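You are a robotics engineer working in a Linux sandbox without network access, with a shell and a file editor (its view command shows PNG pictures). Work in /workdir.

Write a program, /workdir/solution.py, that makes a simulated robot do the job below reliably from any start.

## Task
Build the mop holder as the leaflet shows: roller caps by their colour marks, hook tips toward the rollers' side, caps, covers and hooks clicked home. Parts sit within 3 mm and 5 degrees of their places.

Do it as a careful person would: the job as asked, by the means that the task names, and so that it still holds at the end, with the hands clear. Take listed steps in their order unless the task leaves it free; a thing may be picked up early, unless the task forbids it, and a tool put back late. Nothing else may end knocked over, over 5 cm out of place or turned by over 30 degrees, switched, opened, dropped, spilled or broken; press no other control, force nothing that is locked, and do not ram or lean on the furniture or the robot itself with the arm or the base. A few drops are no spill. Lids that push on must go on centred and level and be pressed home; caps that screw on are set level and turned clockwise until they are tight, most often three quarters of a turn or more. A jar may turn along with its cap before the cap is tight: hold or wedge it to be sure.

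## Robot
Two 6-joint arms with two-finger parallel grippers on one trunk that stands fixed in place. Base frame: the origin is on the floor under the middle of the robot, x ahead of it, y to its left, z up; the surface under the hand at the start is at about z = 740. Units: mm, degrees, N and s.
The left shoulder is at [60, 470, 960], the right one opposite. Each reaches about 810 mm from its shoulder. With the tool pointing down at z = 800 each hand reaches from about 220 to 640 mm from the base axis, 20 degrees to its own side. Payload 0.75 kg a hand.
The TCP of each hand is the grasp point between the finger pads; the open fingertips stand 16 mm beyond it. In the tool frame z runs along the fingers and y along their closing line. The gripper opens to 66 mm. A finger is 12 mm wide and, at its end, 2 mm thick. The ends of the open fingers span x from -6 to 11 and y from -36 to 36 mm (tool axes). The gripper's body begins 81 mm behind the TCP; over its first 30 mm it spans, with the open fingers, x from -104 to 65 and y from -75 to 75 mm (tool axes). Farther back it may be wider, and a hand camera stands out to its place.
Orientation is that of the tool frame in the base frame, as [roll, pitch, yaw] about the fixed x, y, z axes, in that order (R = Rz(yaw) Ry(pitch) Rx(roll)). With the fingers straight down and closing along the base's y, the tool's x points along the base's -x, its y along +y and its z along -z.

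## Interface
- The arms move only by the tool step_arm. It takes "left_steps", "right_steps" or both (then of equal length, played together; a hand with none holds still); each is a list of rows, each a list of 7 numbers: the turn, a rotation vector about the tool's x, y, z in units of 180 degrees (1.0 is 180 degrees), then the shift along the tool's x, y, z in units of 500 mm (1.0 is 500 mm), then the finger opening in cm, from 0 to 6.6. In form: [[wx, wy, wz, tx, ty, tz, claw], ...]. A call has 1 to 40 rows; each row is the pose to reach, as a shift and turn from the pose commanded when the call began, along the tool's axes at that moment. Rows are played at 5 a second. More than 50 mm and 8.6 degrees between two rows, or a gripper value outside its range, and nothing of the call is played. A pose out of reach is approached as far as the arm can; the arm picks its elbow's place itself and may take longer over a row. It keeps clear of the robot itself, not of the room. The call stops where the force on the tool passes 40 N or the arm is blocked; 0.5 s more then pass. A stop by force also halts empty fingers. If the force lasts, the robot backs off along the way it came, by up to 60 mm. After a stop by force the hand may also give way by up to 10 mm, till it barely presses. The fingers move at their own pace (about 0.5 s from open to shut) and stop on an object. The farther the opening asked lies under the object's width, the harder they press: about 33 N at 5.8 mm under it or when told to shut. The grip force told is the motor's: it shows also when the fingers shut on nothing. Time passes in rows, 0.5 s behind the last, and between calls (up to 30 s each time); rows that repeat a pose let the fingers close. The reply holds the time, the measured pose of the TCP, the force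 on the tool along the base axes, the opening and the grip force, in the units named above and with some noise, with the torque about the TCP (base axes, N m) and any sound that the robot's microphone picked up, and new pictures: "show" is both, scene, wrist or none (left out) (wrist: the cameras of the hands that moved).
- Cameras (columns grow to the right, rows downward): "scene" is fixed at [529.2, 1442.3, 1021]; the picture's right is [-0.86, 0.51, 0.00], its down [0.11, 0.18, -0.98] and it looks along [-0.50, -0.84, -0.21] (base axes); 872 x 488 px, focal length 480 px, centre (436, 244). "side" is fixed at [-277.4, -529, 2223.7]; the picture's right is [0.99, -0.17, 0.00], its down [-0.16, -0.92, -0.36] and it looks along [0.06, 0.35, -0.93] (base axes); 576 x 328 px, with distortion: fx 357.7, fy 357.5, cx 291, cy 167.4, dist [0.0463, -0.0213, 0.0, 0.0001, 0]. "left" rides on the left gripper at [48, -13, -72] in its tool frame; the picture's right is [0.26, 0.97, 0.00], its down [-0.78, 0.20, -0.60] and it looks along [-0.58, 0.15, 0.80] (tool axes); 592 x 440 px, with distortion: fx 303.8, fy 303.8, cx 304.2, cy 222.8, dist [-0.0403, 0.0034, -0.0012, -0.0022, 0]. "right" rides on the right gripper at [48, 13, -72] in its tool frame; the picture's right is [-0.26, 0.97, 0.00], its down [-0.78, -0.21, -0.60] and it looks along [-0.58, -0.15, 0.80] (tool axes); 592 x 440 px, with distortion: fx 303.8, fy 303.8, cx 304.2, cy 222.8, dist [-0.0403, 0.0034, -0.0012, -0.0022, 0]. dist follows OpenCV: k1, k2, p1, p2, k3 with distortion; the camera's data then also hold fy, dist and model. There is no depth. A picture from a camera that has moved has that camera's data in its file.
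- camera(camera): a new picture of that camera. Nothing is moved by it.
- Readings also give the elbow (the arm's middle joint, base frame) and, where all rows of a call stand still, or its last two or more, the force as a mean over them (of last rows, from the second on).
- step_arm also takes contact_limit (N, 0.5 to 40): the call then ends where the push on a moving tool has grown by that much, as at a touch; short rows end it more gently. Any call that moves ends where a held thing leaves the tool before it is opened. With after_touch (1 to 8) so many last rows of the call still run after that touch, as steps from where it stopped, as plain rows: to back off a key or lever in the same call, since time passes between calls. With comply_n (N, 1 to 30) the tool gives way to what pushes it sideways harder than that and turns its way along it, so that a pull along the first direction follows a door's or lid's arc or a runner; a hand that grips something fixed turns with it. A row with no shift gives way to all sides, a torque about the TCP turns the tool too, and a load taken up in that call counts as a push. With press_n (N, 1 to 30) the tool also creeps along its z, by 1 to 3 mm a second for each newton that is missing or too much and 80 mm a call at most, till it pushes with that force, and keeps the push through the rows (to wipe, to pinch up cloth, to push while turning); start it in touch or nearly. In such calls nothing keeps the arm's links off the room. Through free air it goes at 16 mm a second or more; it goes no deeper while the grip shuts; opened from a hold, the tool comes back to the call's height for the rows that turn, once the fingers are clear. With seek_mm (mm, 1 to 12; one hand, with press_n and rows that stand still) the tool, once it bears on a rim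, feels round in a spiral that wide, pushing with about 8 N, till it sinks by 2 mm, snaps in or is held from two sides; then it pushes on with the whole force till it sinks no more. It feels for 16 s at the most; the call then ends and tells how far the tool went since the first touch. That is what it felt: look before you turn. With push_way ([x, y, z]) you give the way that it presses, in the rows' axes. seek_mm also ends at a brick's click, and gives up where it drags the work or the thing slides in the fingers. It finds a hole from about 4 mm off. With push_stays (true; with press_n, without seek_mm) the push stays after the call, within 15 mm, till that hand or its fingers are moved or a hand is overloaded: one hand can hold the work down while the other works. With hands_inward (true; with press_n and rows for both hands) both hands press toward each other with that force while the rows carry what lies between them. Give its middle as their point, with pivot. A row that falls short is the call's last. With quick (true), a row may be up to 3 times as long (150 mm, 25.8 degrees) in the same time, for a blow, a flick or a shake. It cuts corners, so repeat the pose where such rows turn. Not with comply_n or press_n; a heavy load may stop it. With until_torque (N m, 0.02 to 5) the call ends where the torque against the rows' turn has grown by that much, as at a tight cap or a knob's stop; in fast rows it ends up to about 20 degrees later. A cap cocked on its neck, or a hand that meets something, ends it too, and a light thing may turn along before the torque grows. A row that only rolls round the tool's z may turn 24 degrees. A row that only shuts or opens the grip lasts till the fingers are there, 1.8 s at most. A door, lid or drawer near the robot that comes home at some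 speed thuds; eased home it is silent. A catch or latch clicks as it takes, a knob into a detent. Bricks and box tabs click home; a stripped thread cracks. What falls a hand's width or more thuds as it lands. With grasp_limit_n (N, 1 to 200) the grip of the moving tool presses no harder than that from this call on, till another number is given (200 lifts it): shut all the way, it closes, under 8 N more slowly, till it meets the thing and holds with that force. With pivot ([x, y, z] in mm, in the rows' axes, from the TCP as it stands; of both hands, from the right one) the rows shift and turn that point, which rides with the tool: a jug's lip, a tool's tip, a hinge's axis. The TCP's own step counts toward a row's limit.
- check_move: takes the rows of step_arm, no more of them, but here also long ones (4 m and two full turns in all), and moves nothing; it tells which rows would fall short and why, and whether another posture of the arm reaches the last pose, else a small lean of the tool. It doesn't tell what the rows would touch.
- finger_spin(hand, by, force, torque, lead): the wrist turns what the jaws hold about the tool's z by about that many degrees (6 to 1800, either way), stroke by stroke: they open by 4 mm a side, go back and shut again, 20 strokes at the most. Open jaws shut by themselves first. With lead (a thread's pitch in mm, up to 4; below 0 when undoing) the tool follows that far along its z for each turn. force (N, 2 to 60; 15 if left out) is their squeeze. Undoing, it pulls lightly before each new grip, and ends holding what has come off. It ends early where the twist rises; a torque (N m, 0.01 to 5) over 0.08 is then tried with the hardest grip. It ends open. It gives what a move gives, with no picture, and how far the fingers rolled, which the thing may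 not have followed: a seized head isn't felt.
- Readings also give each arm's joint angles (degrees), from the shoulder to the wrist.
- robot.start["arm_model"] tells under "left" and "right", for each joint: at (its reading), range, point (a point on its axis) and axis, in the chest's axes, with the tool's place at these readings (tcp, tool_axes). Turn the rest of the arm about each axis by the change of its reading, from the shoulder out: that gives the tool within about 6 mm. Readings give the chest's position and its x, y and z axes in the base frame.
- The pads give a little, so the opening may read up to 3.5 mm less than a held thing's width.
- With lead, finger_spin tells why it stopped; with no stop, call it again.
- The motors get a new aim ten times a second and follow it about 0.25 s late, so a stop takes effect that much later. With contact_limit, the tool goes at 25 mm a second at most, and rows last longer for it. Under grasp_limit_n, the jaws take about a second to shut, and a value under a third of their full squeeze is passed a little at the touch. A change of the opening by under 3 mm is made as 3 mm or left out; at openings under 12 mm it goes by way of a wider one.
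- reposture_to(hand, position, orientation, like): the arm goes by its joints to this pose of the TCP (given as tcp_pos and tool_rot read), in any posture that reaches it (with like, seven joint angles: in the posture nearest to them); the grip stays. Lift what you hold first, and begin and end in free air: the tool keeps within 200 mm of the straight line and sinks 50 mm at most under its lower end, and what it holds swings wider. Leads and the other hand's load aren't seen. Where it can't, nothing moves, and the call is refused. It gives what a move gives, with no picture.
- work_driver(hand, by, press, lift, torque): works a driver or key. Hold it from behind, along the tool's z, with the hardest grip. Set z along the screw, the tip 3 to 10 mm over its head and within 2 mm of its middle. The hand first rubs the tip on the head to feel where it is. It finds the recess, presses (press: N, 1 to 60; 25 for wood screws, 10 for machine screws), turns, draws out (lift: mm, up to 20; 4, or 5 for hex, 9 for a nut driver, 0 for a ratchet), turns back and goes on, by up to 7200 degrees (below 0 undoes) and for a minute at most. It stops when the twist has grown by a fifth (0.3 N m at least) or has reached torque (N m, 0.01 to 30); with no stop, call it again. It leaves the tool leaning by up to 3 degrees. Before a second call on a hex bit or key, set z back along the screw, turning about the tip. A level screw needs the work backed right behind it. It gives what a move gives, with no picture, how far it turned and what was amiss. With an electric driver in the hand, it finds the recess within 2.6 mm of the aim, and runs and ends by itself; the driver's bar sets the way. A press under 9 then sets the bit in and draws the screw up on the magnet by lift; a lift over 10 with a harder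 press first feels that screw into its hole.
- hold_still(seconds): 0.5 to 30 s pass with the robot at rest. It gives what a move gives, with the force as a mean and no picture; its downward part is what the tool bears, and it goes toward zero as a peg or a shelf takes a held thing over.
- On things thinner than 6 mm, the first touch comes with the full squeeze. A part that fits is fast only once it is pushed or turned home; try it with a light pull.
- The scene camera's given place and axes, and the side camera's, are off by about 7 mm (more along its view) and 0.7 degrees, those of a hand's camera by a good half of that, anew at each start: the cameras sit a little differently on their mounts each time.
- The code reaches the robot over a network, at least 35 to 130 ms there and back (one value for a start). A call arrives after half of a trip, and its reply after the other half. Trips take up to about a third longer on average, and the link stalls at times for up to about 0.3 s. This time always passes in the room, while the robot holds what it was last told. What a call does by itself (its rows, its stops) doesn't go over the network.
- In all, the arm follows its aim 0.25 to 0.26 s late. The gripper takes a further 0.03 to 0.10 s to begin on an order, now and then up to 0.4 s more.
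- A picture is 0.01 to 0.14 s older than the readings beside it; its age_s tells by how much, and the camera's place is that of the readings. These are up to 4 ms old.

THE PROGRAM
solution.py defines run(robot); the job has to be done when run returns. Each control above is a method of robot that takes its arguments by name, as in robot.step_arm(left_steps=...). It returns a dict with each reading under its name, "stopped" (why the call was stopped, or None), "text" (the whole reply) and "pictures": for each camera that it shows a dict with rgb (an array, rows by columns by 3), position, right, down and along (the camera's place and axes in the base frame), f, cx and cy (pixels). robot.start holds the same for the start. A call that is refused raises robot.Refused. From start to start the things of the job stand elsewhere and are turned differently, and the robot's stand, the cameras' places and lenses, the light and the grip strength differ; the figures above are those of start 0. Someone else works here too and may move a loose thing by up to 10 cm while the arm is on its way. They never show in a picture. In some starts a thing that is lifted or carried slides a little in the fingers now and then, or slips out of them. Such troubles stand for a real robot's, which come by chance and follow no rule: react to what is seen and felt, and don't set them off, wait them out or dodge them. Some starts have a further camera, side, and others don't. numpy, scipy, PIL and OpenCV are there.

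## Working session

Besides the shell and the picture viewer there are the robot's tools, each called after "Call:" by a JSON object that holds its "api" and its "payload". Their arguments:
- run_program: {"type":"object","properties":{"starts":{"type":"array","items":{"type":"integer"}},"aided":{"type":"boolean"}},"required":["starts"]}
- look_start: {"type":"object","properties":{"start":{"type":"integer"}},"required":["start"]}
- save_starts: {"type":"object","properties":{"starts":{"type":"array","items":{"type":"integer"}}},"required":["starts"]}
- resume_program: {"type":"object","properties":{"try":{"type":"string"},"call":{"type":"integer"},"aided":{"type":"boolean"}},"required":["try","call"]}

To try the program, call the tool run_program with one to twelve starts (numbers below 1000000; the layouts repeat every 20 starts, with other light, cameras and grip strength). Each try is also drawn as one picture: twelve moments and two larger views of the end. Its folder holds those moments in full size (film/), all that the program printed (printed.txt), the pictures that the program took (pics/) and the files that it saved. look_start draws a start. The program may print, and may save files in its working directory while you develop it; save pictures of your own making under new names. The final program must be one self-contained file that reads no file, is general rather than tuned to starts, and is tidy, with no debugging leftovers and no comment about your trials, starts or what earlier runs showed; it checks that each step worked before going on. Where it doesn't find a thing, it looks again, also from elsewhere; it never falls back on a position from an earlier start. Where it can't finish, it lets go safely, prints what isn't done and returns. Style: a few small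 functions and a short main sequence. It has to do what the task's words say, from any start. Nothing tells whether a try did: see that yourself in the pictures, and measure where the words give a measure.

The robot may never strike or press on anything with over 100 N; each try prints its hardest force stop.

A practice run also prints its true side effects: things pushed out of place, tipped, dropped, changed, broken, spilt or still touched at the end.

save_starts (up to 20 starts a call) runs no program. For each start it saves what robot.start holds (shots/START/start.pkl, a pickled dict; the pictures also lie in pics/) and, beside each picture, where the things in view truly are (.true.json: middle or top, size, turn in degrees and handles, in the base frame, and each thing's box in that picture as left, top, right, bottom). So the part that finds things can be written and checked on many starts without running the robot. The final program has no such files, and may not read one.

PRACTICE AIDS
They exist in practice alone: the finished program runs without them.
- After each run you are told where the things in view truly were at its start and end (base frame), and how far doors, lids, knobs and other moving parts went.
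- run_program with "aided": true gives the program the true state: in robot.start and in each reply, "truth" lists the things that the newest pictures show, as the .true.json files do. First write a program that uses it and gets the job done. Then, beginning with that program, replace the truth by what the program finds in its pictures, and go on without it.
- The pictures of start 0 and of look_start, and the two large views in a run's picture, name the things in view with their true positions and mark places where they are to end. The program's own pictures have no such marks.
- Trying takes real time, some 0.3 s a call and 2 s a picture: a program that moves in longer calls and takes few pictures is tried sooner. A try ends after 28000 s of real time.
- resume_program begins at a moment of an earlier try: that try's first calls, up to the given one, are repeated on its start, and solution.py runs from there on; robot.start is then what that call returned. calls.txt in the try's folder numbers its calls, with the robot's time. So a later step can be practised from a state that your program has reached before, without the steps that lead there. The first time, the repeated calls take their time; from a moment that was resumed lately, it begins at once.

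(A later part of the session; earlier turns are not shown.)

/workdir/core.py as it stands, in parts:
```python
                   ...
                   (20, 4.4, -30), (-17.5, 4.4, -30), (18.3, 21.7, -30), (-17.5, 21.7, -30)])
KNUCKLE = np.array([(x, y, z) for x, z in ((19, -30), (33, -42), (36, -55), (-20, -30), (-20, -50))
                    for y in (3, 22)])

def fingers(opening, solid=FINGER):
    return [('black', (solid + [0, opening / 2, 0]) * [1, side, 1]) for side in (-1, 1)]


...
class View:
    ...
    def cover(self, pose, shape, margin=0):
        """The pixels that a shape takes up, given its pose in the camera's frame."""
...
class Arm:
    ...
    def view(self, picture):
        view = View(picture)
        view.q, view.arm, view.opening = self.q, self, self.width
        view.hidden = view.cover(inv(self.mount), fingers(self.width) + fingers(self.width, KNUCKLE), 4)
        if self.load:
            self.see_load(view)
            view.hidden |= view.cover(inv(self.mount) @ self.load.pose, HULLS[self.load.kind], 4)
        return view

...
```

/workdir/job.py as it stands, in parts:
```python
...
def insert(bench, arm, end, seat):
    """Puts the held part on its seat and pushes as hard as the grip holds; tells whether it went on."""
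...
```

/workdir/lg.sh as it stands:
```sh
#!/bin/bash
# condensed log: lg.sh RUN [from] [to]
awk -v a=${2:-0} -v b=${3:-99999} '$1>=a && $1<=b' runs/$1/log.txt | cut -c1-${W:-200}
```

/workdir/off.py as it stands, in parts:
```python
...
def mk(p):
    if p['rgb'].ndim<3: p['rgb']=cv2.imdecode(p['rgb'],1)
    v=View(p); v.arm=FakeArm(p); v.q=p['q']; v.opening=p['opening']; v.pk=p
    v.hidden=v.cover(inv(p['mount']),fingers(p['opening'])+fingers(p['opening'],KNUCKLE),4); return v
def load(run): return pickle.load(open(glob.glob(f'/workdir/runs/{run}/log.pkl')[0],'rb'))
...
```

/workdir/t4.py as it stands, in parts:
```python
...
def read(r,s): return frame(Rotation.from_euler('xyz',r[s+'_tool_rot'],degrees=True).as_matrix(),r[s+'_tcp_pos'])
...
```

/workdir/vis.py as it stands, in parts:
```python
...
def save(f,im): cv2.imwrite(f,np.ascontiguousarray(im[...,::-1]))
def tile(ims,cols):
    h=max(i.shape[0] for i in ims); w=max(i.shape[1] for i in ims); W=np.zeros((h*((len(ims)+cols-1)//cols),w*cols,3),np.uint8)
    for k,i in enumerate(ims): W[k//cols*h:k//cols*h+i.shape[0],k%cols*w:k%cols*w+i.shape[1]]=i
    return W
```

View /workdir/runs/030_start135/film.png

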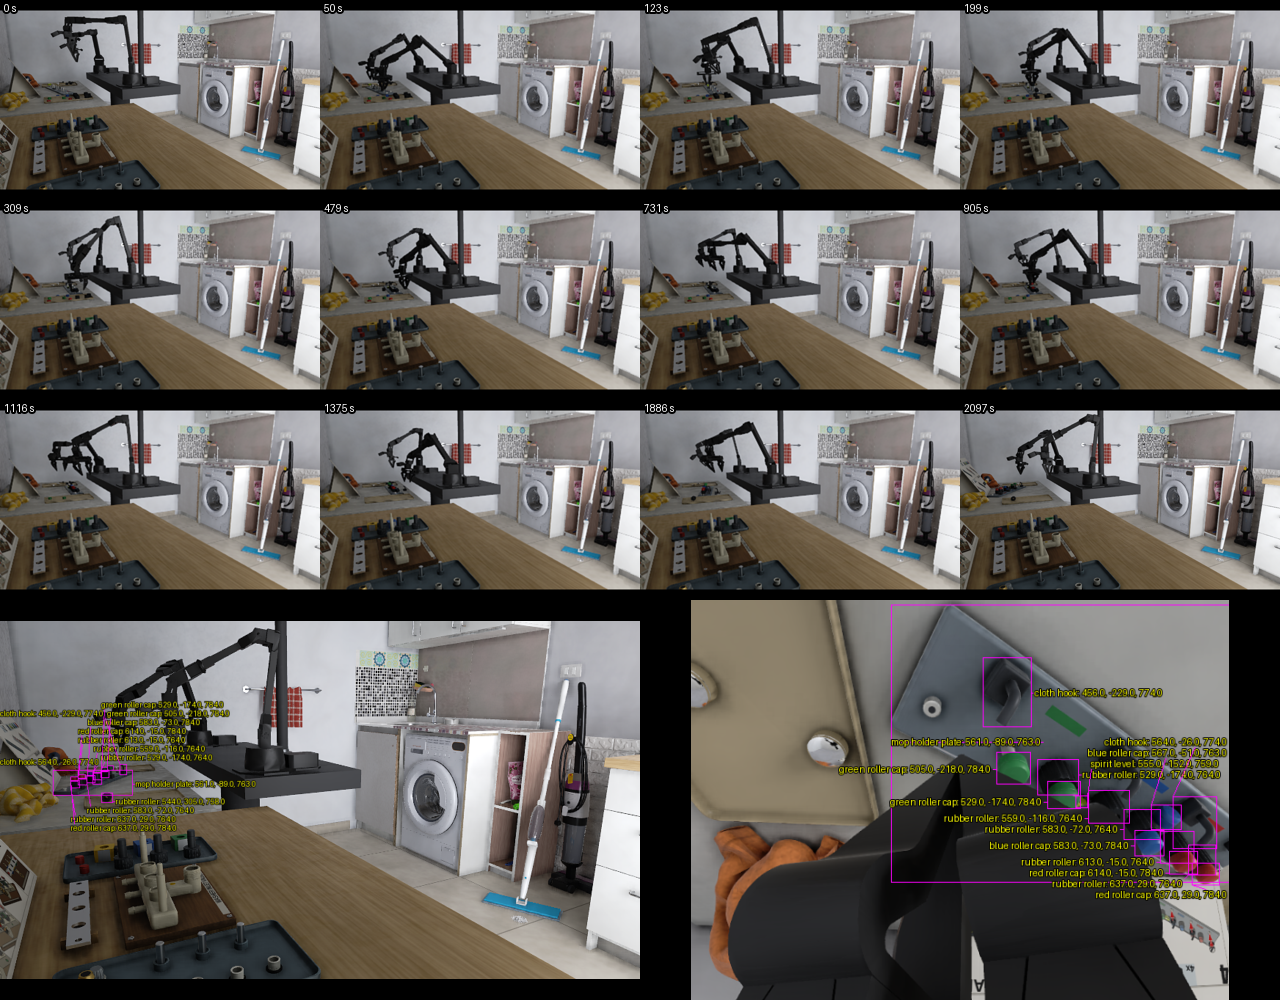

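```bash
cd /workdir && ./lg.sh 030_start135 520 | grep -v "lower\|push\|in hand\|wiggle\|no move\| sees " | cut -c1-150 | awk '!/ plate / || $4<.7' | head -130
```

```text
 575 STUCK no roller was found within reach
 575 red [-140.   12.] left cost 2.3 from [443.6 332.4 743.6] to [394.8  71.4 776.2] FINAL lean -0.0 0.0 yaw -75.0 -59.0
 581    pick [-0.6 -0.7 -0.7] excess 0.0 
 583 INJECT way red [407.2 137.3 815.5]
 585 DROPPED [407.2 136.9 815.4]
 591    SEATED? 0 0.00
 593    SEATED? 0 0.00
 599 red [-140.   12.] left cost 1.6 from [413.3 142.  751.8] to [394.4  70.9 776.2] FINAL lean 5.0 5.0 yaw -15.0 -58.9
 604    pick [ 0.5 -0.4  0.6] excess 0.4 
 627    heard snap
 632    RESULT red ok
 632 red [-90.  12.] left cost 5.6 from [570.1 339.3 743.9] to [396.1  20.7 776.2] FINAL lean 15.0 15.0 yaw 0.0 -58.9
 642    pick [ 0.  -1.  -0.1] excess 0.0 
 661    heard snap
 666    RESULT red ok
 666 blue [-25.  12.] left cost 7.1 from [446.4 203.8 743.5] to [396.1 -43.2 776.2] FINAL lean 25.0 25.0 yaw -90.0 -58.8
 673    pick [ 0.3 -0.2  0.1] excess 0.4 
 698    heard snap
 703    RESULT blue ok
 703 blue [25. 12.] left cost 23.4 from [510.4 172.8 739.8] to [394.5 -90.  776.2] FINAL lean 30.0 30.0 yaw -90.0 -58.7
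 709    pick [-0.4 -0.2  1.1] excess 0.4 
 715 INJECT off blue [395.6 -85.2 795.6]
 717 DROPPED [395.6 -87.4 799.6]
 723    SEATED? 4 0.07
 725    SEATED? 4 0.07
 731 blue [25. 12.] left cost 70.8 from [390.6 -72.4 762.3] to [296.    0.  744.6]  lean 34.0 -30.0 yaw -75.6 90.0
 733    not there
 831 STUCK no blue was found within reach
 831 green [90. 12.] left cost 20.8 from [477.1 275.1 743.7] to [296.   0. 740.]  lean 5.0 5.0 yaw -30.0 -60.0
 836    pick [-0.2 -0.5  0.6] excess 0.4 
 848    down -2.5
 852 green [90. 12.] right cost 0.4 from [296.1  -1.2 737.7] to [ 396.3 -155.1  776.2] FINAL lean 5.0 5.0 yaw 60.0 46.3
 862    pick [-0.2 -0.3 -0.6] excess 0.0 
 882    heard snap
 887    RESULT green ok
 887 green [140.  12.] left cost 21.4 from [563.  248.6 743.4] to [296.   0. 740.]  lean 10.0 10.0 yaw -30.0 -60.0
 896    pick [ 1.7 -0.6  1. ] excess 0.4 
 908    down -2.4
 912 green [140.  12.] right cost 0.6 from [295.2  -0.5 737.5] to [ 396.  -205.3  776.2] FINAL lean 5.0 5.0 yaw 60.0 46.2
 923    pick [ 0.9 -0.1 -0.1] excess 0.4 
 927 INJECT on green [ 396.1 -204.8  797.6]
 929 DROPPED [ 394.7 -205.7  795.9]
 935    SEATED? 57 1.00
 948    PRESS HOME right 0.8 lean 0.0
 949    heard snap
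 954    RESULT green ok
 954 hook [-172.5  -28. ] right cost 62.8 from [ 409.  -521.6  750.7] to [296.    0.  744.4]  lean -30.0 34.0 yaw -1.2 120.0
 964    pick [-0.9  0.2  0.6] excess 1.4 
 975    down -0.2
 979 hook [-172.5  -28. ] left cost 26.3 from [298.8  -4.6 740.3] to [349.  106.8 752. ] FINAL lean 15.2 15.0 yaw 28.3 1.0
 989    pick [ 0.   0.1 -0.9] excess 1.4 
 991 INJECT way hook [336.9  82.5 814.3]
 993 DROPPED [336.4  83.9 815.4]
 999    SEATED? 12 0.14
1002    SEATED? 8 0.09
1009 hook [-172.5  -28. ] right cost 96.5 from [ 391.1 -398.5  754.4] to [ 430.  -379.   747.1]  lean -30.0 42.0 yaw 81.7 120.0
1018    pick [-0.6 -0.6 -0.6] excess 1.4 
1028    down 1.9
1032 hook [-172.5  -28. ] right cost 96.7 from [ 357.2 -382.9  755.3] to [ 477.  -281.   743.1]  lean -30.0 42.0 yaw -105.5 120.0
1039    pick [-0.8  0.3  1.1] excess 1.4 
1049    down 1.8
1053 hook [-172.5  -28. ] right cost 146.2 from [ 473.9 -278.4  740.8] to [349.5 106.3 752. ] FINAL lean 29.9 30.0 yaw 121.6 91.1
1061    pick [0.6 0.6 0.9] excess 1.4 
1064    plate 115 0.64 [382.3 -64.8 -89.5] [ 1.4  0.8 -0.6]
1082    BLOCKED
1085    plate 16 0.09 [354.4 -61.9 -98.1] [-27.9   3.   -8.6]
1088    plate 26 0.21 [412.6 -61.9 -92.7] [30.3  3.  -3.2]
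1090    plate 29 0.22 [419.9 -63.1 -95.2] [37.6  1.7 -5.7]
1093 STOPPED right None [414.2 133.5 799.6]
1096 STOPPED right None [414.3 134.7 796.8]
1102 STOPPED right None [417.5 136.3 789.4]
1109 STOPPED right None [417.8 136.6 774.7]
1115 STOPPED right None [412.7 134.7 760.9]
1123 STOPPED right None [412.7 134.9 757.5]
1143    PRESS HOME left -6.7 lean 0.0
1148 hook [-172.5  -28. ] right cost 29.3 from [ 430.6 -376.9  743.6] to [296.   0. 740.]  lean 10.0 10.0 yaw -54.5 90.0
1151    not there
1151 hook [-172.5  -28. ] right cost 30.3 from [ 430.5 -377.6  745.2] to [296.   0. 740.]  lean 10.1 10.0 yaw 126.0 90.0
1159    pick [ 0.4 -0.5 -0.2] excess 1.4 
1170    down -0.1
1174 hook [-172.5  -28. ] left cost 4.2 from [295.3  -0.2 739.5] to [432.5 156.8 752. ] FINAL lean 10.0 10.0 yaw -90.7 -98.6
1184    pick [ 0.1 -0.9  0.2] excess 1.4 
1200    heard snap
1205    RESULT hook ok
1205 hook [-57.5 -28. ] right cost 178.4 from [ 364.9 -480.5  755.4] to [ 430.  -379.   754.5]  lean 0.0 0.0 yaw 9.1 159.1
1211    pick [0.7 0.2 0.9] excess 1.4 
1221    down 3.0
1225 hook [-57.5 -28. ] right cost 41.2 from [ 430.  -378.2  755.4] to [296.    0.  744.4]  lean -30.0 34.0 yaw -20.0 120.0
1232    pick [ 0.8 -0.4  0.5] excess 1.4 
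1242    down 0.9
1246 hook [-57.5 -28. ] left cost 3.6 from [298.4  -5.6 740.6] to [415.9  42.  752. ] FINAL lean 15.0 15.0 yaw -64.0 -98.8
1254    pick [-0.3 -0.9  1. ] excess 1.4 
1259 INJECT on hook [416.1  40.8 775. ]
1261 DROPPED [414.5  41.4 773.1]
1267    SEATED? 38 0.41
1270    SEATED? 45 0.52
1283    PRESS HOME left 1.7 lean 15.0
1284    heard snap
1289    RESULT hook ok
1295 hook [ 57.5 -28. ] left cost 28.3 from [547.4 294.6 744. ] to [296.   0. 740.]  lean 10.0 10.0 yaw -17.7 0.0
1297    not there
1322 hook [ 57.5 -28. ] left cost 42.1 from [370.9  93.3 740.2] to [296.   0. 740.]  lean 10.0 10.0 yaw 1.4 -60.0
1329    pick [ 0.4 -0.6 -0.3] excess 1.4 
1340    down 1.0
1344 hook [ 57.5 -28. ] right cost 3.6 from [296.8  -1.  740.9] to [399.4 -71.3 752. ] FINAL lean 9.8 10.0 yaw 29.8 81.0
1354    pick [0.4 0.2 0.3] excess 1.4 
1370    heard snap
1375    RESULT hook ok
1375 hook [172.5 -28. ] left cost 46.2 from [393.4 129.5 750.7] to [296.    0.  743.1]  lean -30.0 42.0 yaw 171.0 -120.0
1384    pick [ 0.7 -0.3  0.2] excess 1.4 
1394    down 1.3
1398 hook [172.5 -28. ] right cost 6.9 from [298.    3.8 740.6] to [ 381.2 -183.8  752. ] FINAL lean 10.2 10.0 yaw 150.8 80.8
1407    pick [-0.4 -0.2 -1. ] excess 1.4 
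1412 INJECT off hook [ 386.8 -180.6  771.8]
1433    heard snap
1440 STOPPED right stopped in row 1 (right hand): the force on the tool passed its limit at 40 N (the readings are from after the stop); the commanded
1444    BLOCKED
1447    plate 86 0.36 [445.4   0.  -96.5] [ 9.1 17.9  2.7]
1450    plate 59 0.26 [ 704.2   91.7 -163.5] [267.9 109.6 -64.3]
1452    plate 10 0.04 [ 431.4  -17.3 -100.4] [-4.9  0.6 -1.2]
1454    plate 26 0.05 [439.  -18.8 -99.4] [ 2.7 -0.8 -0.2]
1456    plate 3 0.04 [434.1 -16.1 -98.9] [-2.2  1.9  0.3]
1458    plate 11 0.03 [ 441.   -22.1 -104.3] [ 4.7 -4.2 -5.1]
1458 cover [-205.   12.] right cost 20.9 from [ 516.4 -358.8  744. ] to [296.   0. 740.]  lean 5.0 5.0 yaw 15.0 60.0
1459    heard thud
1459 STOPPED right stopped in row 11 (right hand): the held thing left the tool; the commanded pose is now the measured one [ 451.1 -257.4  855.7]
```

```bash
cd /workdir && ./lg.sh 030_start141 90 1500 | grep -v "lower\|push\|in hand\|wiggle\|no move\| sees \| pick " | cut -c1-140 | awk '!/ plate / || $4<.7' | head -150
```

```text
 104    RESULT level ok
 104 roller [-140.   12.] left cost 0.3 from [416.1 416.3 743.5] to [385.7 159.7 752. ] FINAL lean 0.1 0.0 yaw -0.0 -44.5
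 114    plate 134 0.58 [375.9  19.9 -89.5] [0.9 0.2 0. ]
 119    plate 124 0.56 [375.5  20.2 -89.5] [-0.2 -0.8  0.1]
 120 INJECT on roller [385.9 160.8 803.4]
 122 DROPPED [385.1 161.5 801.6]
 128    SEATED? 55 0.70
 128    RESULT roller ok
 128 roller [-90.  12.] left cost 0.2 from [401.8 316.  743.4] to [387.2 110.1 752. ] FINAL lean 0.0 0.0 yaw -15.0 -44.6
 138    plate 216 0.69 [375.7  20.1 -89.6] [-0.2  0.1 -0. ]
 139 INJECT off roller [385.3 114.3 801.6]
 141 DROPPED [385.  114.7 801.4]
 147    SEATED? 0 0.00
 150    SEATED? 0 0.00
 157 roller [-90.  12.] left cost 0.2 from [394.9 365.6 743.2] to [386.6 110.5 752. ] FINAL lean 0.0 0.0 yaw -15.0 -44.5
 167    plate 192 0.61 [375.3  20.3 -89.6] [-0.  -0.1 -0. ]
 191    RESULT roller ok
 191 roller [-25.  12.] left cost 2.6 from [342.6 308.1 743.4] to [387.3  45.3 752. ] FINAL lean -0.1 0.0 yaw -30.0 -44.6
 200 INJECT way roller [356.9 209.4 814.7]
 202 DROPPED [357.6 209.1 815. ]
 208    SEATED? 0 0.00
 211    SEATED? 0 0.00
 218 roller [-25.  12.] left cost 3.1 from [334.9 357.9 743.4] to [388.   44.7 752. ] FINAL lean 0.0 0.0 yaw -15.0 -44.6
 255    RESULT roller ok
 255 roller [25. 12.] left cost 7.5 from [314.  414.  742.5] to [389.2  -6.2 752. ] FINAL lean 15.0 15.0 yaw -135.0 -59.6
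 290    RESULT roller ok
 292 roller [90. 12.] left cost 13.8 from [358.3 211.7 751.9] to [388.9 -69.2 752. ] FINAL lean 30.0 30.0 yaw 60.0 -74.6
 306 INJECT off roller [384.  -67.2 800.7]
 308 DROPPED [385.7 -69.1 808.5]
 312    plate 26 0.18 [374.3  21.4 -90.1] [-1.9  0.4 -0.5]
 316    SEATED? 58 0.67
 316    RESULT roller ok
 357 roller [140.  12.] right cost 0.2 from [ 336.4 -285.3  743.8] to [ 346.8 -122.2  752. ] FINAL lean -0.0 0.0 yaw 30.0 53.8
 359    not there
 458 STUCK no roller was found within reach
 458 red [-140.   12.] left cost 1.0 from [526.2 435.4 743.7] to [376.9 156.2 776.2] FINAL lean -5.0 -5.0 yaw 0.0 -6.2
 471 INJECT on red [375.7 156.2 797.4]
 473 DROPPED [374.5 156.  798.8]
 479    SEATED? 58 1.00
 492    PRESS HOME left 0.4 lean 0.0
 494    heard snap
 499    RESULT red ok
 499 red [-90.  12.] left cost 0.4 from [466.5 427.1 743.8] to [372.2 106.7 776.2] FINAL lean 0.0 0.0 yaw -0.0 -51.3
 508 INJECT way red [399.8 204.5 815.2]
 510 DROPPED [399.4 203.2 814.9]
 516    SEATED? 0 0.00
 518    SEATED? 0 0.00
 524 red [-90.  12.] left cost 0.3 from [399.8 204.4 751.7] to [372.1 107.1 776.2] FINAL lean -5.0 -5.0 yaw -30.0 -36.3
 534    plate 248 0.63 [350.4  18.7 -96.3] [ 0.1 -0.2  0. ]
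 549    heard snap
 554    RESULT red ok
 554 blue [-25.  12.] left cost 0.3 from [504.8 339.9 743.6] to [365.8  42.1 776.2] FINAL lean 5.0 5.0 yaw -15.0 -51.4
 565 INJECT off blue [369.4  45.5 796.9]
 567 DROPPED [369.   45.2 799.2]
 573    SEATED? 7 0.12
 575    SEATED? 12 0.21
 581 blue [-25.  12.] left cost 0.9 from [462.2 316.4 743.7] to [366.7  42.1 776.2] FINAL lean 5.0 5.0 yaw -30.0 -51.4
 607    BLOCKED
 627    heard snap
 629    BLOCKED
 648    BLOCKED
 664    down -4.4
 671    SEATED? 58 1.00
 671    RESULT blue ok
 671 blue [25. 12.] left cost 2.4 from [427.5 336.4 742.2] to [359.6   4.4 776.2] FINAL lean 5.1 5.0 yaw -15.0 -51.3
 698    heard snap
 703    RESULT blue ok
 703 green [90. 12.] left cost 6.6 from [558.1 394.1 743.6] to [353.4 -60.5 776.2] FINAL lean 20.0 20.0 yaw 30.0 -66.1
 725    heard snap
 730    RESULT green ok
 730 green [140.  12.] left cost 18.6 from [475.2 389.6 742.5] to [ 348.3 -111.1  776.2] FINAL lean 25.0 25.0 yaw 45.0 -66.4
 764    heard snap
 769    RESULT green ok
 769 hook [-172.5  -28. ] right cost 44.2 from [ 335.8 -287.   744.1] to [429.   0. 740.]  lean 25.0 25.0 yaw 99.4 90.0
 786    down -0.0
 790 hook [-172.5  -28. ] left cost 12.8 from [430.   -0.  739.8] to [339.4 207.8 752. ] FINAL lean 24.9 25.0 yaw -90.7 -95.9
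 801 INJECT on hook [339.8 203.1 775.6]
 803 DROPPED [341.  202.7 775.9]
 809    SEATED? 0 0.00
 812    SEATED? 0 0.00
 819 hook [-172.5  -28. ] right cost 44.8 from [ 340.9 -366.6  744.2] to [430.   0. 740.]  lean 25.1 25.0 yaw 82.9 90.0
 840    down -0.0
 844 hook [-172.5  -28. ] left cost 12.8 from [430.6   0.5 739.5] to [341.2 207.7 752. ] FINAL lean 24.8 25.0 yaw -91.0 -96.3
 874 STOPPED left stopped in row 5 (left hand): the force on the tool passed its limit at 43 N (the readings are from after the stop); the c
 880    plate 182 0.66 [350.8  25.1 -96.5] [ 0.8 -8.  -0.2]
 890    PRESS HOME left 6.7 lean 0.0
 894 STOPPED left stopped in row 5 (left hand): the force on the tool passed its limit at 41 N (the readings are from after the stop); the c
 911    PRESS HOME left 5.5 lean 0.0
 916 STOPPED left stopped in row 5 (left hand): the force on the tool passed its limit at 44 N (the readings are from after the stop); the c
 929    PRESS HOME left 5.8 lean 0.0
 934 STOPPED left stopped in row 5 (left hand): the force on the tool passed its limit at 42 N (the readings are from after the stop); the c
 947    PRESS HOME left 5.9 lean 0.0
 952 STOPPED left stopped in row 5 (left hand): the force on the tool passed its limit at 42 N (the readings are from after the stop); the c
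 958    RESULT hook ok
 958 hook [-57.5 -28. ] right cost 15.2 from [ 406.3 -282.3  744. ] to [329.7  84.3 752. ] FINAL lean 25.0 25.0 yaw 177.9 83.4
 968    plate 132 0.62 [351.3  24.  -96.4] [0.4 0.1 0.2]
 969 INJECT off hook [333.2  80.5 770.3]
 988    BLOCKED
 991    plate 133 0.60 [350.9  22.9 -96.6] [-0.3 -1.1 -0.2]
 994    heard thud
1002    BLOCKED
1005    plate 129 0.61 [351.4  23.5 -96.3] [0.4 0.6 0.3]
1019    BLOCKED
1028    down 7.3
1035    plate 266 0.66 [349.4  22.3 -96.7] [-2.  -1.3 -0.4]
1035    SEATED? 1 0.01
1038    SEATED? 0 0.00
1038 hook [-57.5 -28. ] right cost 11.2 from [ 426.  -318.5  744.2] to [328.3  82.4 752. ] FINAL lean 25.1 25.0 yaw 80.1 83.2
1054    plate 142 0.64 [349.1  22.1 -96.7] [-0.2  0.1  0. ]
1069    heard snap
1071    plate 160 0.53 [353.   21.4 -96. ] [ 3.9 -0.7  0.8]
1074    RESULT hook ok
1074 hook [ 57.5 -28. ] right cost 41.9 from [ 428.2 -371.9  755.2] to [ 430.  -330.   747.1]  lean -30.0 42.0 yaw 18.6 90.0
1091    down 0.2
1095 hook [ 57.5 -28. ] right cost 5.0 from [ 430. -330.  744.] to [319.2 -33.8 752. ] FINAL lean 10.0 10.0 yaw 90.0 84.2
1105 INJECT way hook [ 386.1 -209.   815.1]
1107 DROPPED [ 386.5 -208.6  815.3]
1113    SEATED? 0 0.00
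1116    SEATED? 0 0.00
1123 hook [ 57.5 -28. ] right cost 44.0 from [ 377.8 -193.4  750.5] to [ 430.  -330.   748.4]  lean 34.0 -30.0 yaw 176.7 30.0
1142    down 0.4
1146 hook [ 57.5 -28. ] right cost 2.5 from [ 433.7 -328.8  745. ] to [319.1 -33.8 752. ] FINAL lean 10.0 10.0 yaw 33.1 84.1
1171    heard snap
1176    plate 332 0.69 [352.3  21.  -96.1] [-0.4  0.4 -0.2]
1176    RESULT hook ok
1232 hook [172.5 -28. ] left cost 146.6 from [321.9 226.7 751.4] to [433.    0.  744.4]  lean -22.0 42.0 yaw -18.8 -90.0
1234    not there
1331 hook [172.5 -28. ] left cost 180.8 from [322.2 227.4 750.9] to [433.    0.  744.4]  lean -22.0 42.0 yaw -19.9 -90.0
1333    not there
1430 hook [172.5 -28. ] left cost 178.8 from [322.2 226.8 751.5] to [433.    0.  744.4]  lean 34.0 -30.0 yaw 161.4 60.0
1432    not there
```

```bash
cd /workdir && python3 off.py 030_start141 114 119 138 167 534 1054 && cp v/a.png v/b.png; python3 off.py 030_start135 130 132 327 479 731 733; grep " plate " runs/030_start141/log.txt | head -24 | cut -c1-100; grep mount runs/030_start141/log.txt
```

```text
   5    plate 248 0.87 [555.7  19.8 -98.8] [75.7 19.8 -8.8]
   7    plate 336 0.97 [554.9  20.3 -99.2] [-0.8  0.5 -0.4]
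   9    plate 490 0.90 [551.7  20.6 -99.3] [-3.3  0.2 -0. ]
  11    plate 273 0.97 [551.   21.2 -99.2] [-0.7  0.6  0. ]
  16    plate 245 0.97 [550.6  26.2 -99.8] [-0.5  5.1 -0.6]
  18    plate 328 0.97 [ 550.    26.  -100.2] [-0.5 -0.2 -0.4]
  20    plate 361 0.99 [548.8  26.2 -99.5] [-1.2  0.2  0.8]
  22    plate 297 0.98 [549.9  25.6 -99.3] [ 1.1 -0.6  0.2]
  29    plate 263 0.99 [549.7  25.6 -99.2] [-0.1 -0.   0.1]
  33    plate 246 0.96 [549.4  24.3 -99.2] [-0.3 -1.2  0.1]
  58    plate 347 0.98 [373.9  20.2 -89.7] [-7.9  0.7  0.4]
  62    plate 310 0.97 [373.9  19.2 -89.7] [-0.1 -1.   0.1]
  89    plate 192 0.91 [374.2  19.3 -89.6] [0.3 0.1 0.1]
 104    plate 374 0.84 [374.9  19.6 -89.5] [0.7 0.3 0.1]
 114    plate 134 0.58 [375.9  19.9 -89.5] [0.9 0.2 0. ]
 117    plate 153 0.94 [375.6  21.1 -89.6] [ 0.7  1.4 -0.1]
 119    plate 124 0.56 [375.5  20.2 -89.5] [-0.2 -0.8  0.1]
 126    plate 238 0.91 [375.4  20.8 -89.6] [-0.2 -0.3  0. ]
 128    plate 298 0.87 [375.9  20.  -89.6] [ 0.5 -0.8 -0. ]
 138    plate 216 0.69 [375.7  20.1 -89.6] [-0.2  0.1 -0. ]
 145    plate 295 0.87 [376.2  20.3 -89.5] [0.5 0.3 0.1]
 147    plate 408 0.83 [376.2  19.8 -89.6] [-0.1 -0.5 -0. ]
 150    plate 343 0.87 [375.3  20.4 -89.5] [-0.9  0.6  0. ]
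 167    plate 192 0.61 [375.3  20.3 -89.6] [-0.  -0.1 -0. ]
   3 right mount 0.98 [ 53.2  14.9 -76.8]
  12 left mount 0.98 [ 51.3 -11.2 -80.1]
2026 STUCK no hook could be mounted
2630 STUCK no cover could be mounted
```

View /workdir/v/b.png

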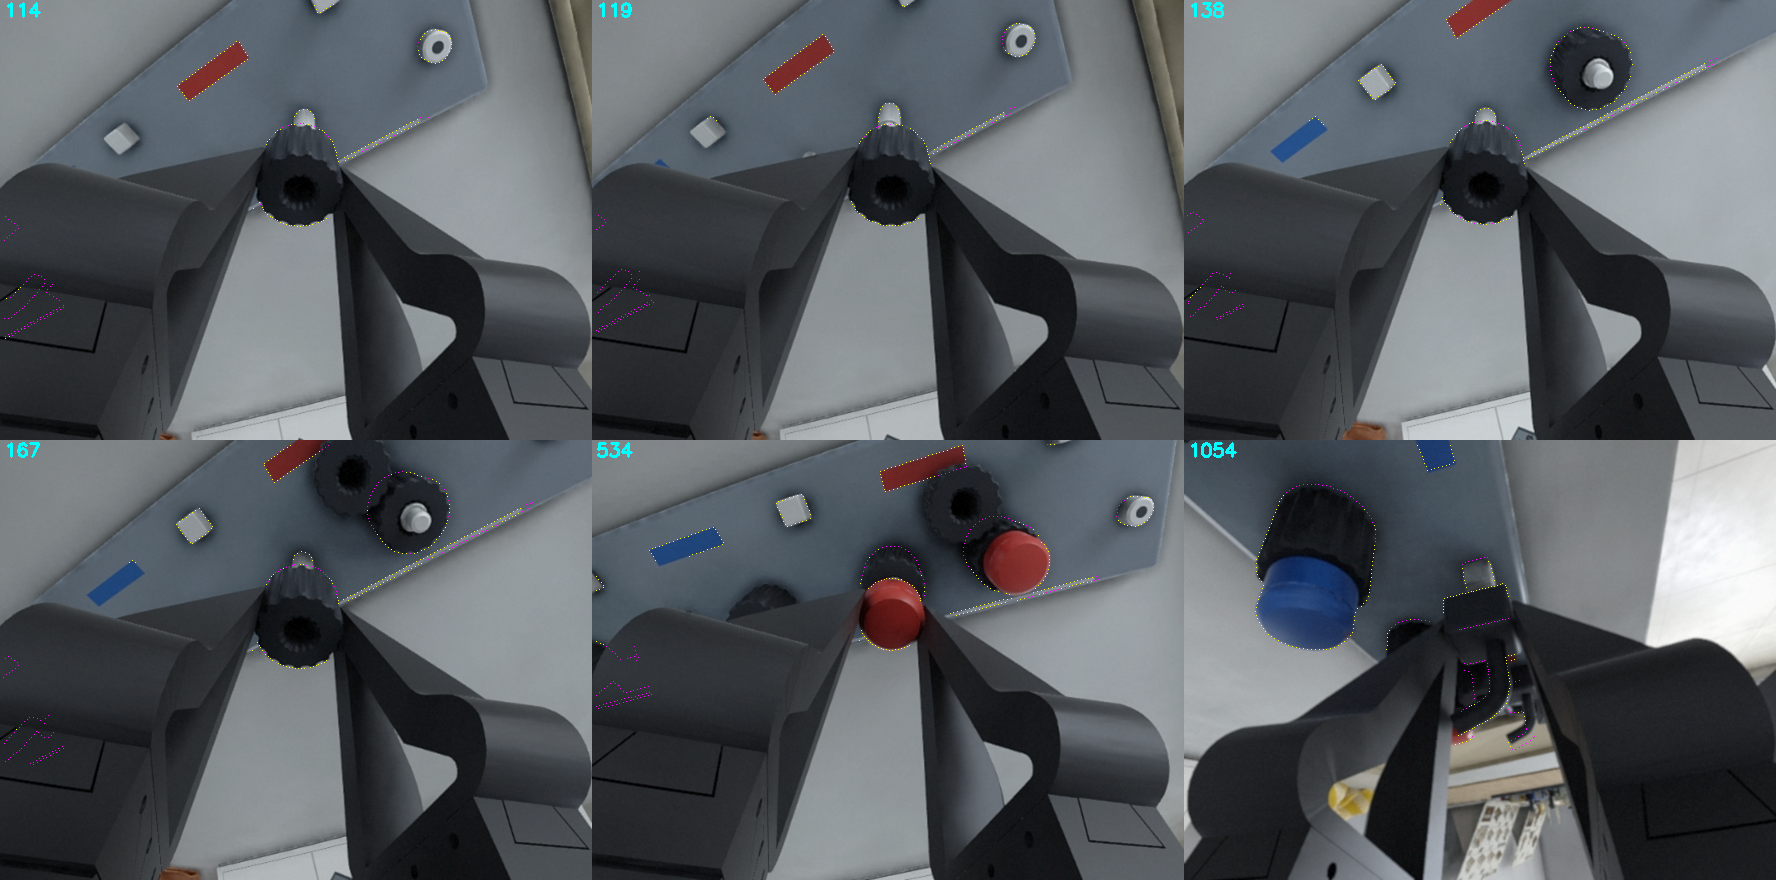

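View /workdir/v/a.png

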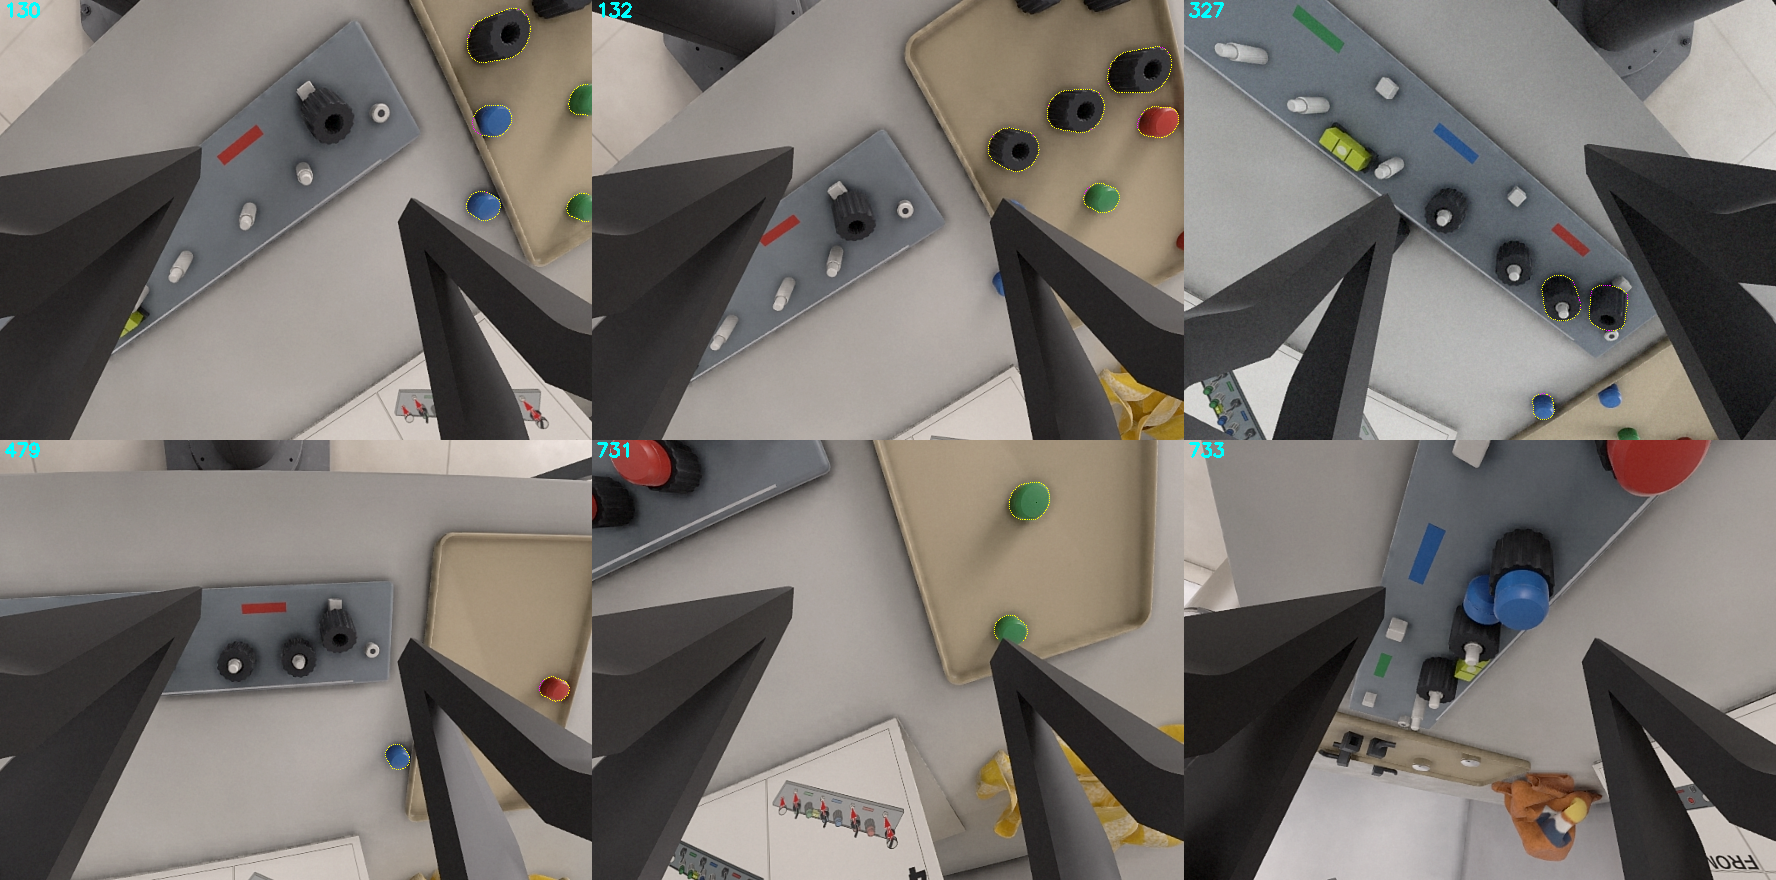

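```bash
cd /workdir && cat > /tmp/mask.py <<'E'
import sys; sys.path.insert(0,'/workdir')
from off import *
import core
ims=[]
for run,keys in (('030_start141',(114,147,1054,89)),('030_start135',(130,733)),('029_start114',(881,874,105))):
    S=load(run)[1]
    for key in keys:
        k,p=min(S,key=lambda s:abs(s[0]-key)); v=mk(p)
        a=object.__new__(Arm); a.mount=p['mount']; a.width=p['opening']; a.load=None; a.q=p['q']
        m=a.view(p).hidden
        o=(255*(v.rgb/255.)**.6).astype(np.uint8).copy()
        cv2.drawContours(o,cv2.findContours(np.uint8(m),cv2.RETR_LIST,cv2.CHAIN_APPROX_SIMPLE)[0],-1,(255,0,0),1)
        cv2.putText(o,str(np.round(p['mount'][:3,3]))+' %d'%p['opening'],(4,16),0,.6,(0,255,255),2); ims.append(o)
save('/workdir/v/a.png',tile(ims,3))
E
python3 /tmp/mask.py; grep -h " mount " runs/0[23]*/log.txt | grep -v STUCK | awk '{print $NF}' | tr -d ']' | sort -n | awk '{a[NR]=$1}END{print a[1],a[int(NR*.1)],a[int(NR*.5)],a[int(NR*.9)],a[NR]}'
```

```text
-80.1 -77.4 -71.9 -65.9 
```

View /workdir/v/a.png

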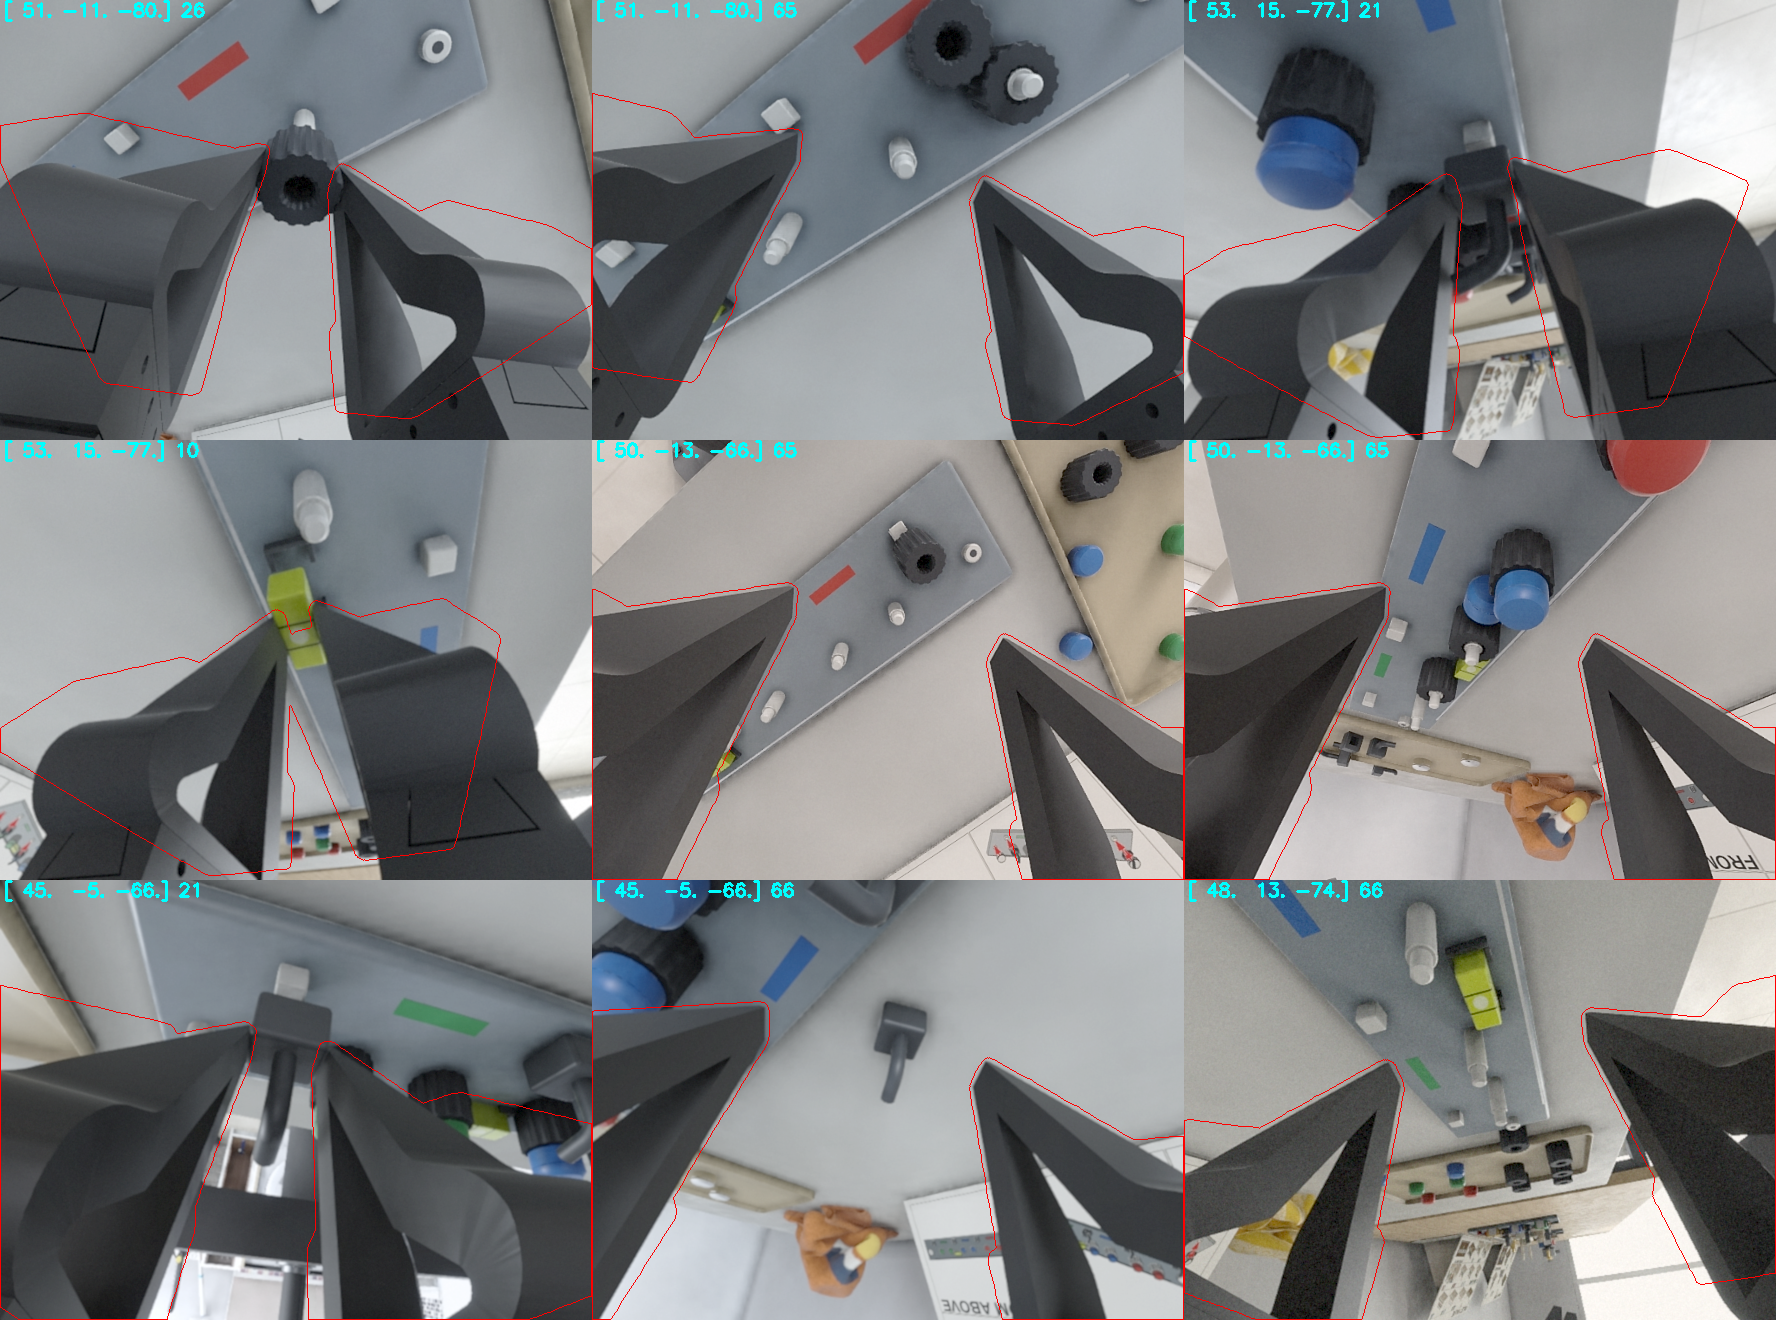

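```bash
cd /workdir && python3 - <<'E'
def sub(f,a,b):
    s=open(f).read(); assert s.count(a)==1,(f,a,s.count(a)); open(f,'w').write(s.replace(a,b))
sub('core.py',"""KNUCKLE = np.array([(x, y, z) for x, z in ((19, -30), (33, -42), (36, -55), (-20, -30), (-20, -50))
                    for y in (3, 22)])""","""KNUCKLE = np.array([(x, y, z) for x, z in ((19, -30), (29, -42), (32, -55), (15, -55)) for y in (6, 30)])""")
sub('core.py',"""        view.hidden = view.cover(inv(self.mount), fingers(self.width) + fingers(self.width, KNUCKLE), 4)
""","""        knuckles = view.cover(inv(self.mount), fingers(self.width, KNUCKLE), 4)
        view.hidden = view.cover(inv(self.mount), fingers(self.width), 4) | np.maximum.accumulate(knuckles)
""")
sub('off.py',"v.hidden=v.cover(inv(p['mount']),fingers(p['opening'])+fingers(p['opening'],KNUCKLE),4)","v.hidden=v.cover(inv(p['mount']),fingers(p['opening']),4)|np.maximum.accumulate(v.cover(inv(p['mount']),fingers(p['opening'],KNUCKLE),4))")
E
python3 /tmp/mask.py;  ./lg.sh 030_start141 290 320 | cut -c1-150; ./lg.sh 030_start141 581 672 | grep -v "sees" | cut -c1-110 | awk '!/lower/ || NR%3==0'
```

```text
 290    plate 389 0.86 [376.2  20.7 -89.6] [-0.6  2.1  0.1]
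 290    RESULT roller ok
 290 no move for roller
 292    sees ro(358,211)83/98 st(361,153)0/0? st(381,141)0/0?
 292 roller [90. 12.] left cost 13.8 from [358.3 211.7 751.9] to [388.9 -69.2 752. ] FINAL lean 30.0 30.0 yaw 60.0 -74.6
 294    sees ro(358,211)84/92 st(366,162)0/0?
 298    pick [-0.1  0.1 -0.1] excess 0.1 
 301    in hand 58 0.88 0.97 0.25 0.22 [-0.5  0.1 -0.1 -0.   0.1 -0. ] 
 301    plate 138 0.98 [376.2  20.9 -89.6] [-0.   0.2 -0.1]
 306 INJECT off roller [384.  -67.2 800.7]
 308 DROPPED [385.7 -69.1 808.5]
 312    plate 26 0.18 [374.3  21.4 -90.1] [-1.9  0.4 -0.5]
 314    plate 342 0.88 [350.2  18.7 -96.1] [-26.   -2.2  -6.5]
 316    plate 365 0.83 [349.9  18.3 -96.2] [-0.3 -0.4 -0. ]
 316    SEATED? 58 0.67
 316    RESULT roller ok
 316 no move for roller
 319    sees st(348,150)0/0? st(364,134)0/0?
 319 no move for roller
 581 blue [-25.  12.] left cost 0.9 from [462.2 316.4 743.7] to [366.7  42.1 776.2] FINAL lean 5.0 5.0 yaw -30
 587    pick [-0.3  0.7  0.5] excess 0.4 
 590    in hand 43 0.98 0.98 1.00 0.60 [-1.1 -0.1  0.7  0.  -0.  -0. ] 
 590    plate 258 0.73 [351.9  18.6 -96.4] [-0.  -0.1 -0. ]
 596       lower [ 1.5 -2.4 22. ] 9.6 [-2.8, 2.7, 16.3]
 598       wiggle 0.5 [ 0.9 -0.7 21.7]
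 599       wiggle 0.8 [ 1.6 -0.1 21.2]
 600       wiggle 1 [ 2.1  0.  20.6]
 602       lower [ 2.1 -3.2 19.2] 8.7 [-2.1, 2.4, 21.9]
 604       wiggle 1.2 [ 2.4 -2.8 16.5]
 605       lower [ 0.8 -2.5 15.2] 3.7 [1.3, -3.4, 23.8]
 607    BLOCKED
 610    in hand 29 0.71 0.13 0.17 0.36 [-2.2  0.2 -0.3  0.   0.  -0. ] 
 610    plate 268 0.76 [349.6  22.8 -96.4] [-2.3  4.3  0.1]
 615       lower [ 0.3 -2.2 18.7] 4.6 [-1.5, -1.3, 7.3]
 618       lower [ 0.8 -0.2 13. ] 3.5 [-0.9, -0.9, 12.7]
 621       lower [ 0.5  0.2 12. ] 9.5 [-1.0, 0.5, 16.4]
 623       wiggle 0.5 [ 1.2 -0.7 11.7]
 624       wiggle 0.8 [ 1.4 -0.8 11.4]
 625       wiggle 1 [ 1.4 -0.1 11. ]
 626       wiggle 1.2 [0.9 0.4 9.4]
 627    heard snap
 629       lower [ 1.  -1.5  9.2] 14.8 [-5.0, 5.1, 31.4]
 629    BLOCKED
 632    in hand 37 0.93 0.60 0.49 0.19 [-1.   0.2 -0.7  0.   0.  -0. ] 
 632    plate 265 0.74 [351.8  27.2 -96.5] [ 2.2  4.4 -0.1]
 639       lower [ 0.4 -1.  12.2] 4.5 [-5.1, 3.5, 7.7]
 642       lower [ 0.7 -1.  12.1] 9.5 [-3.2, 3.5, 9.0]
 645       wiggle 0.5 [ 0.4 -0.3 12. ]
 646       wiggle 0.8 [ 0.7 -0.5 11.9]
 647       wiggle 1 [ 1.1 -0.3 11.4]
 648       wiggle 1.2 [ 0.7  1.8 11.5]
 648    BLOCKED
 652    in hand 38 0.95 0.62 0.44 0.41 [ 0.2  0.  -0.6  0.   0.   0. ] 
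 654       lower [-1.1 -0.5  8.5] 0.0 [-1.4, 0.0, 1.5]
 657       lower [ 0.3 -0.3  0.2] 0.2 [-0.7, 0.9, 1.9]
 660       lower [-0.2 -0.5 -2.2] 1.0 [0.6, -0.1, 2.9]
 663       lower [-0.2 -0.1 -4.3] 2.7 [-4.7, 0.1, 10.8]
 664    down -4.4
 671    plate 499 0.86 [350.4  30.6 -96.3] [-1.4  3.3  0.2]
 671    SEATED? 58 1.00
 671    RESULT blue ok
 671 blue [25. 12.] left cost 2.4 from [427.5 336.4 742.2] to [359.6   4.4 776.2] FINAL lean 5.1 5.0 yaw -15.0
```

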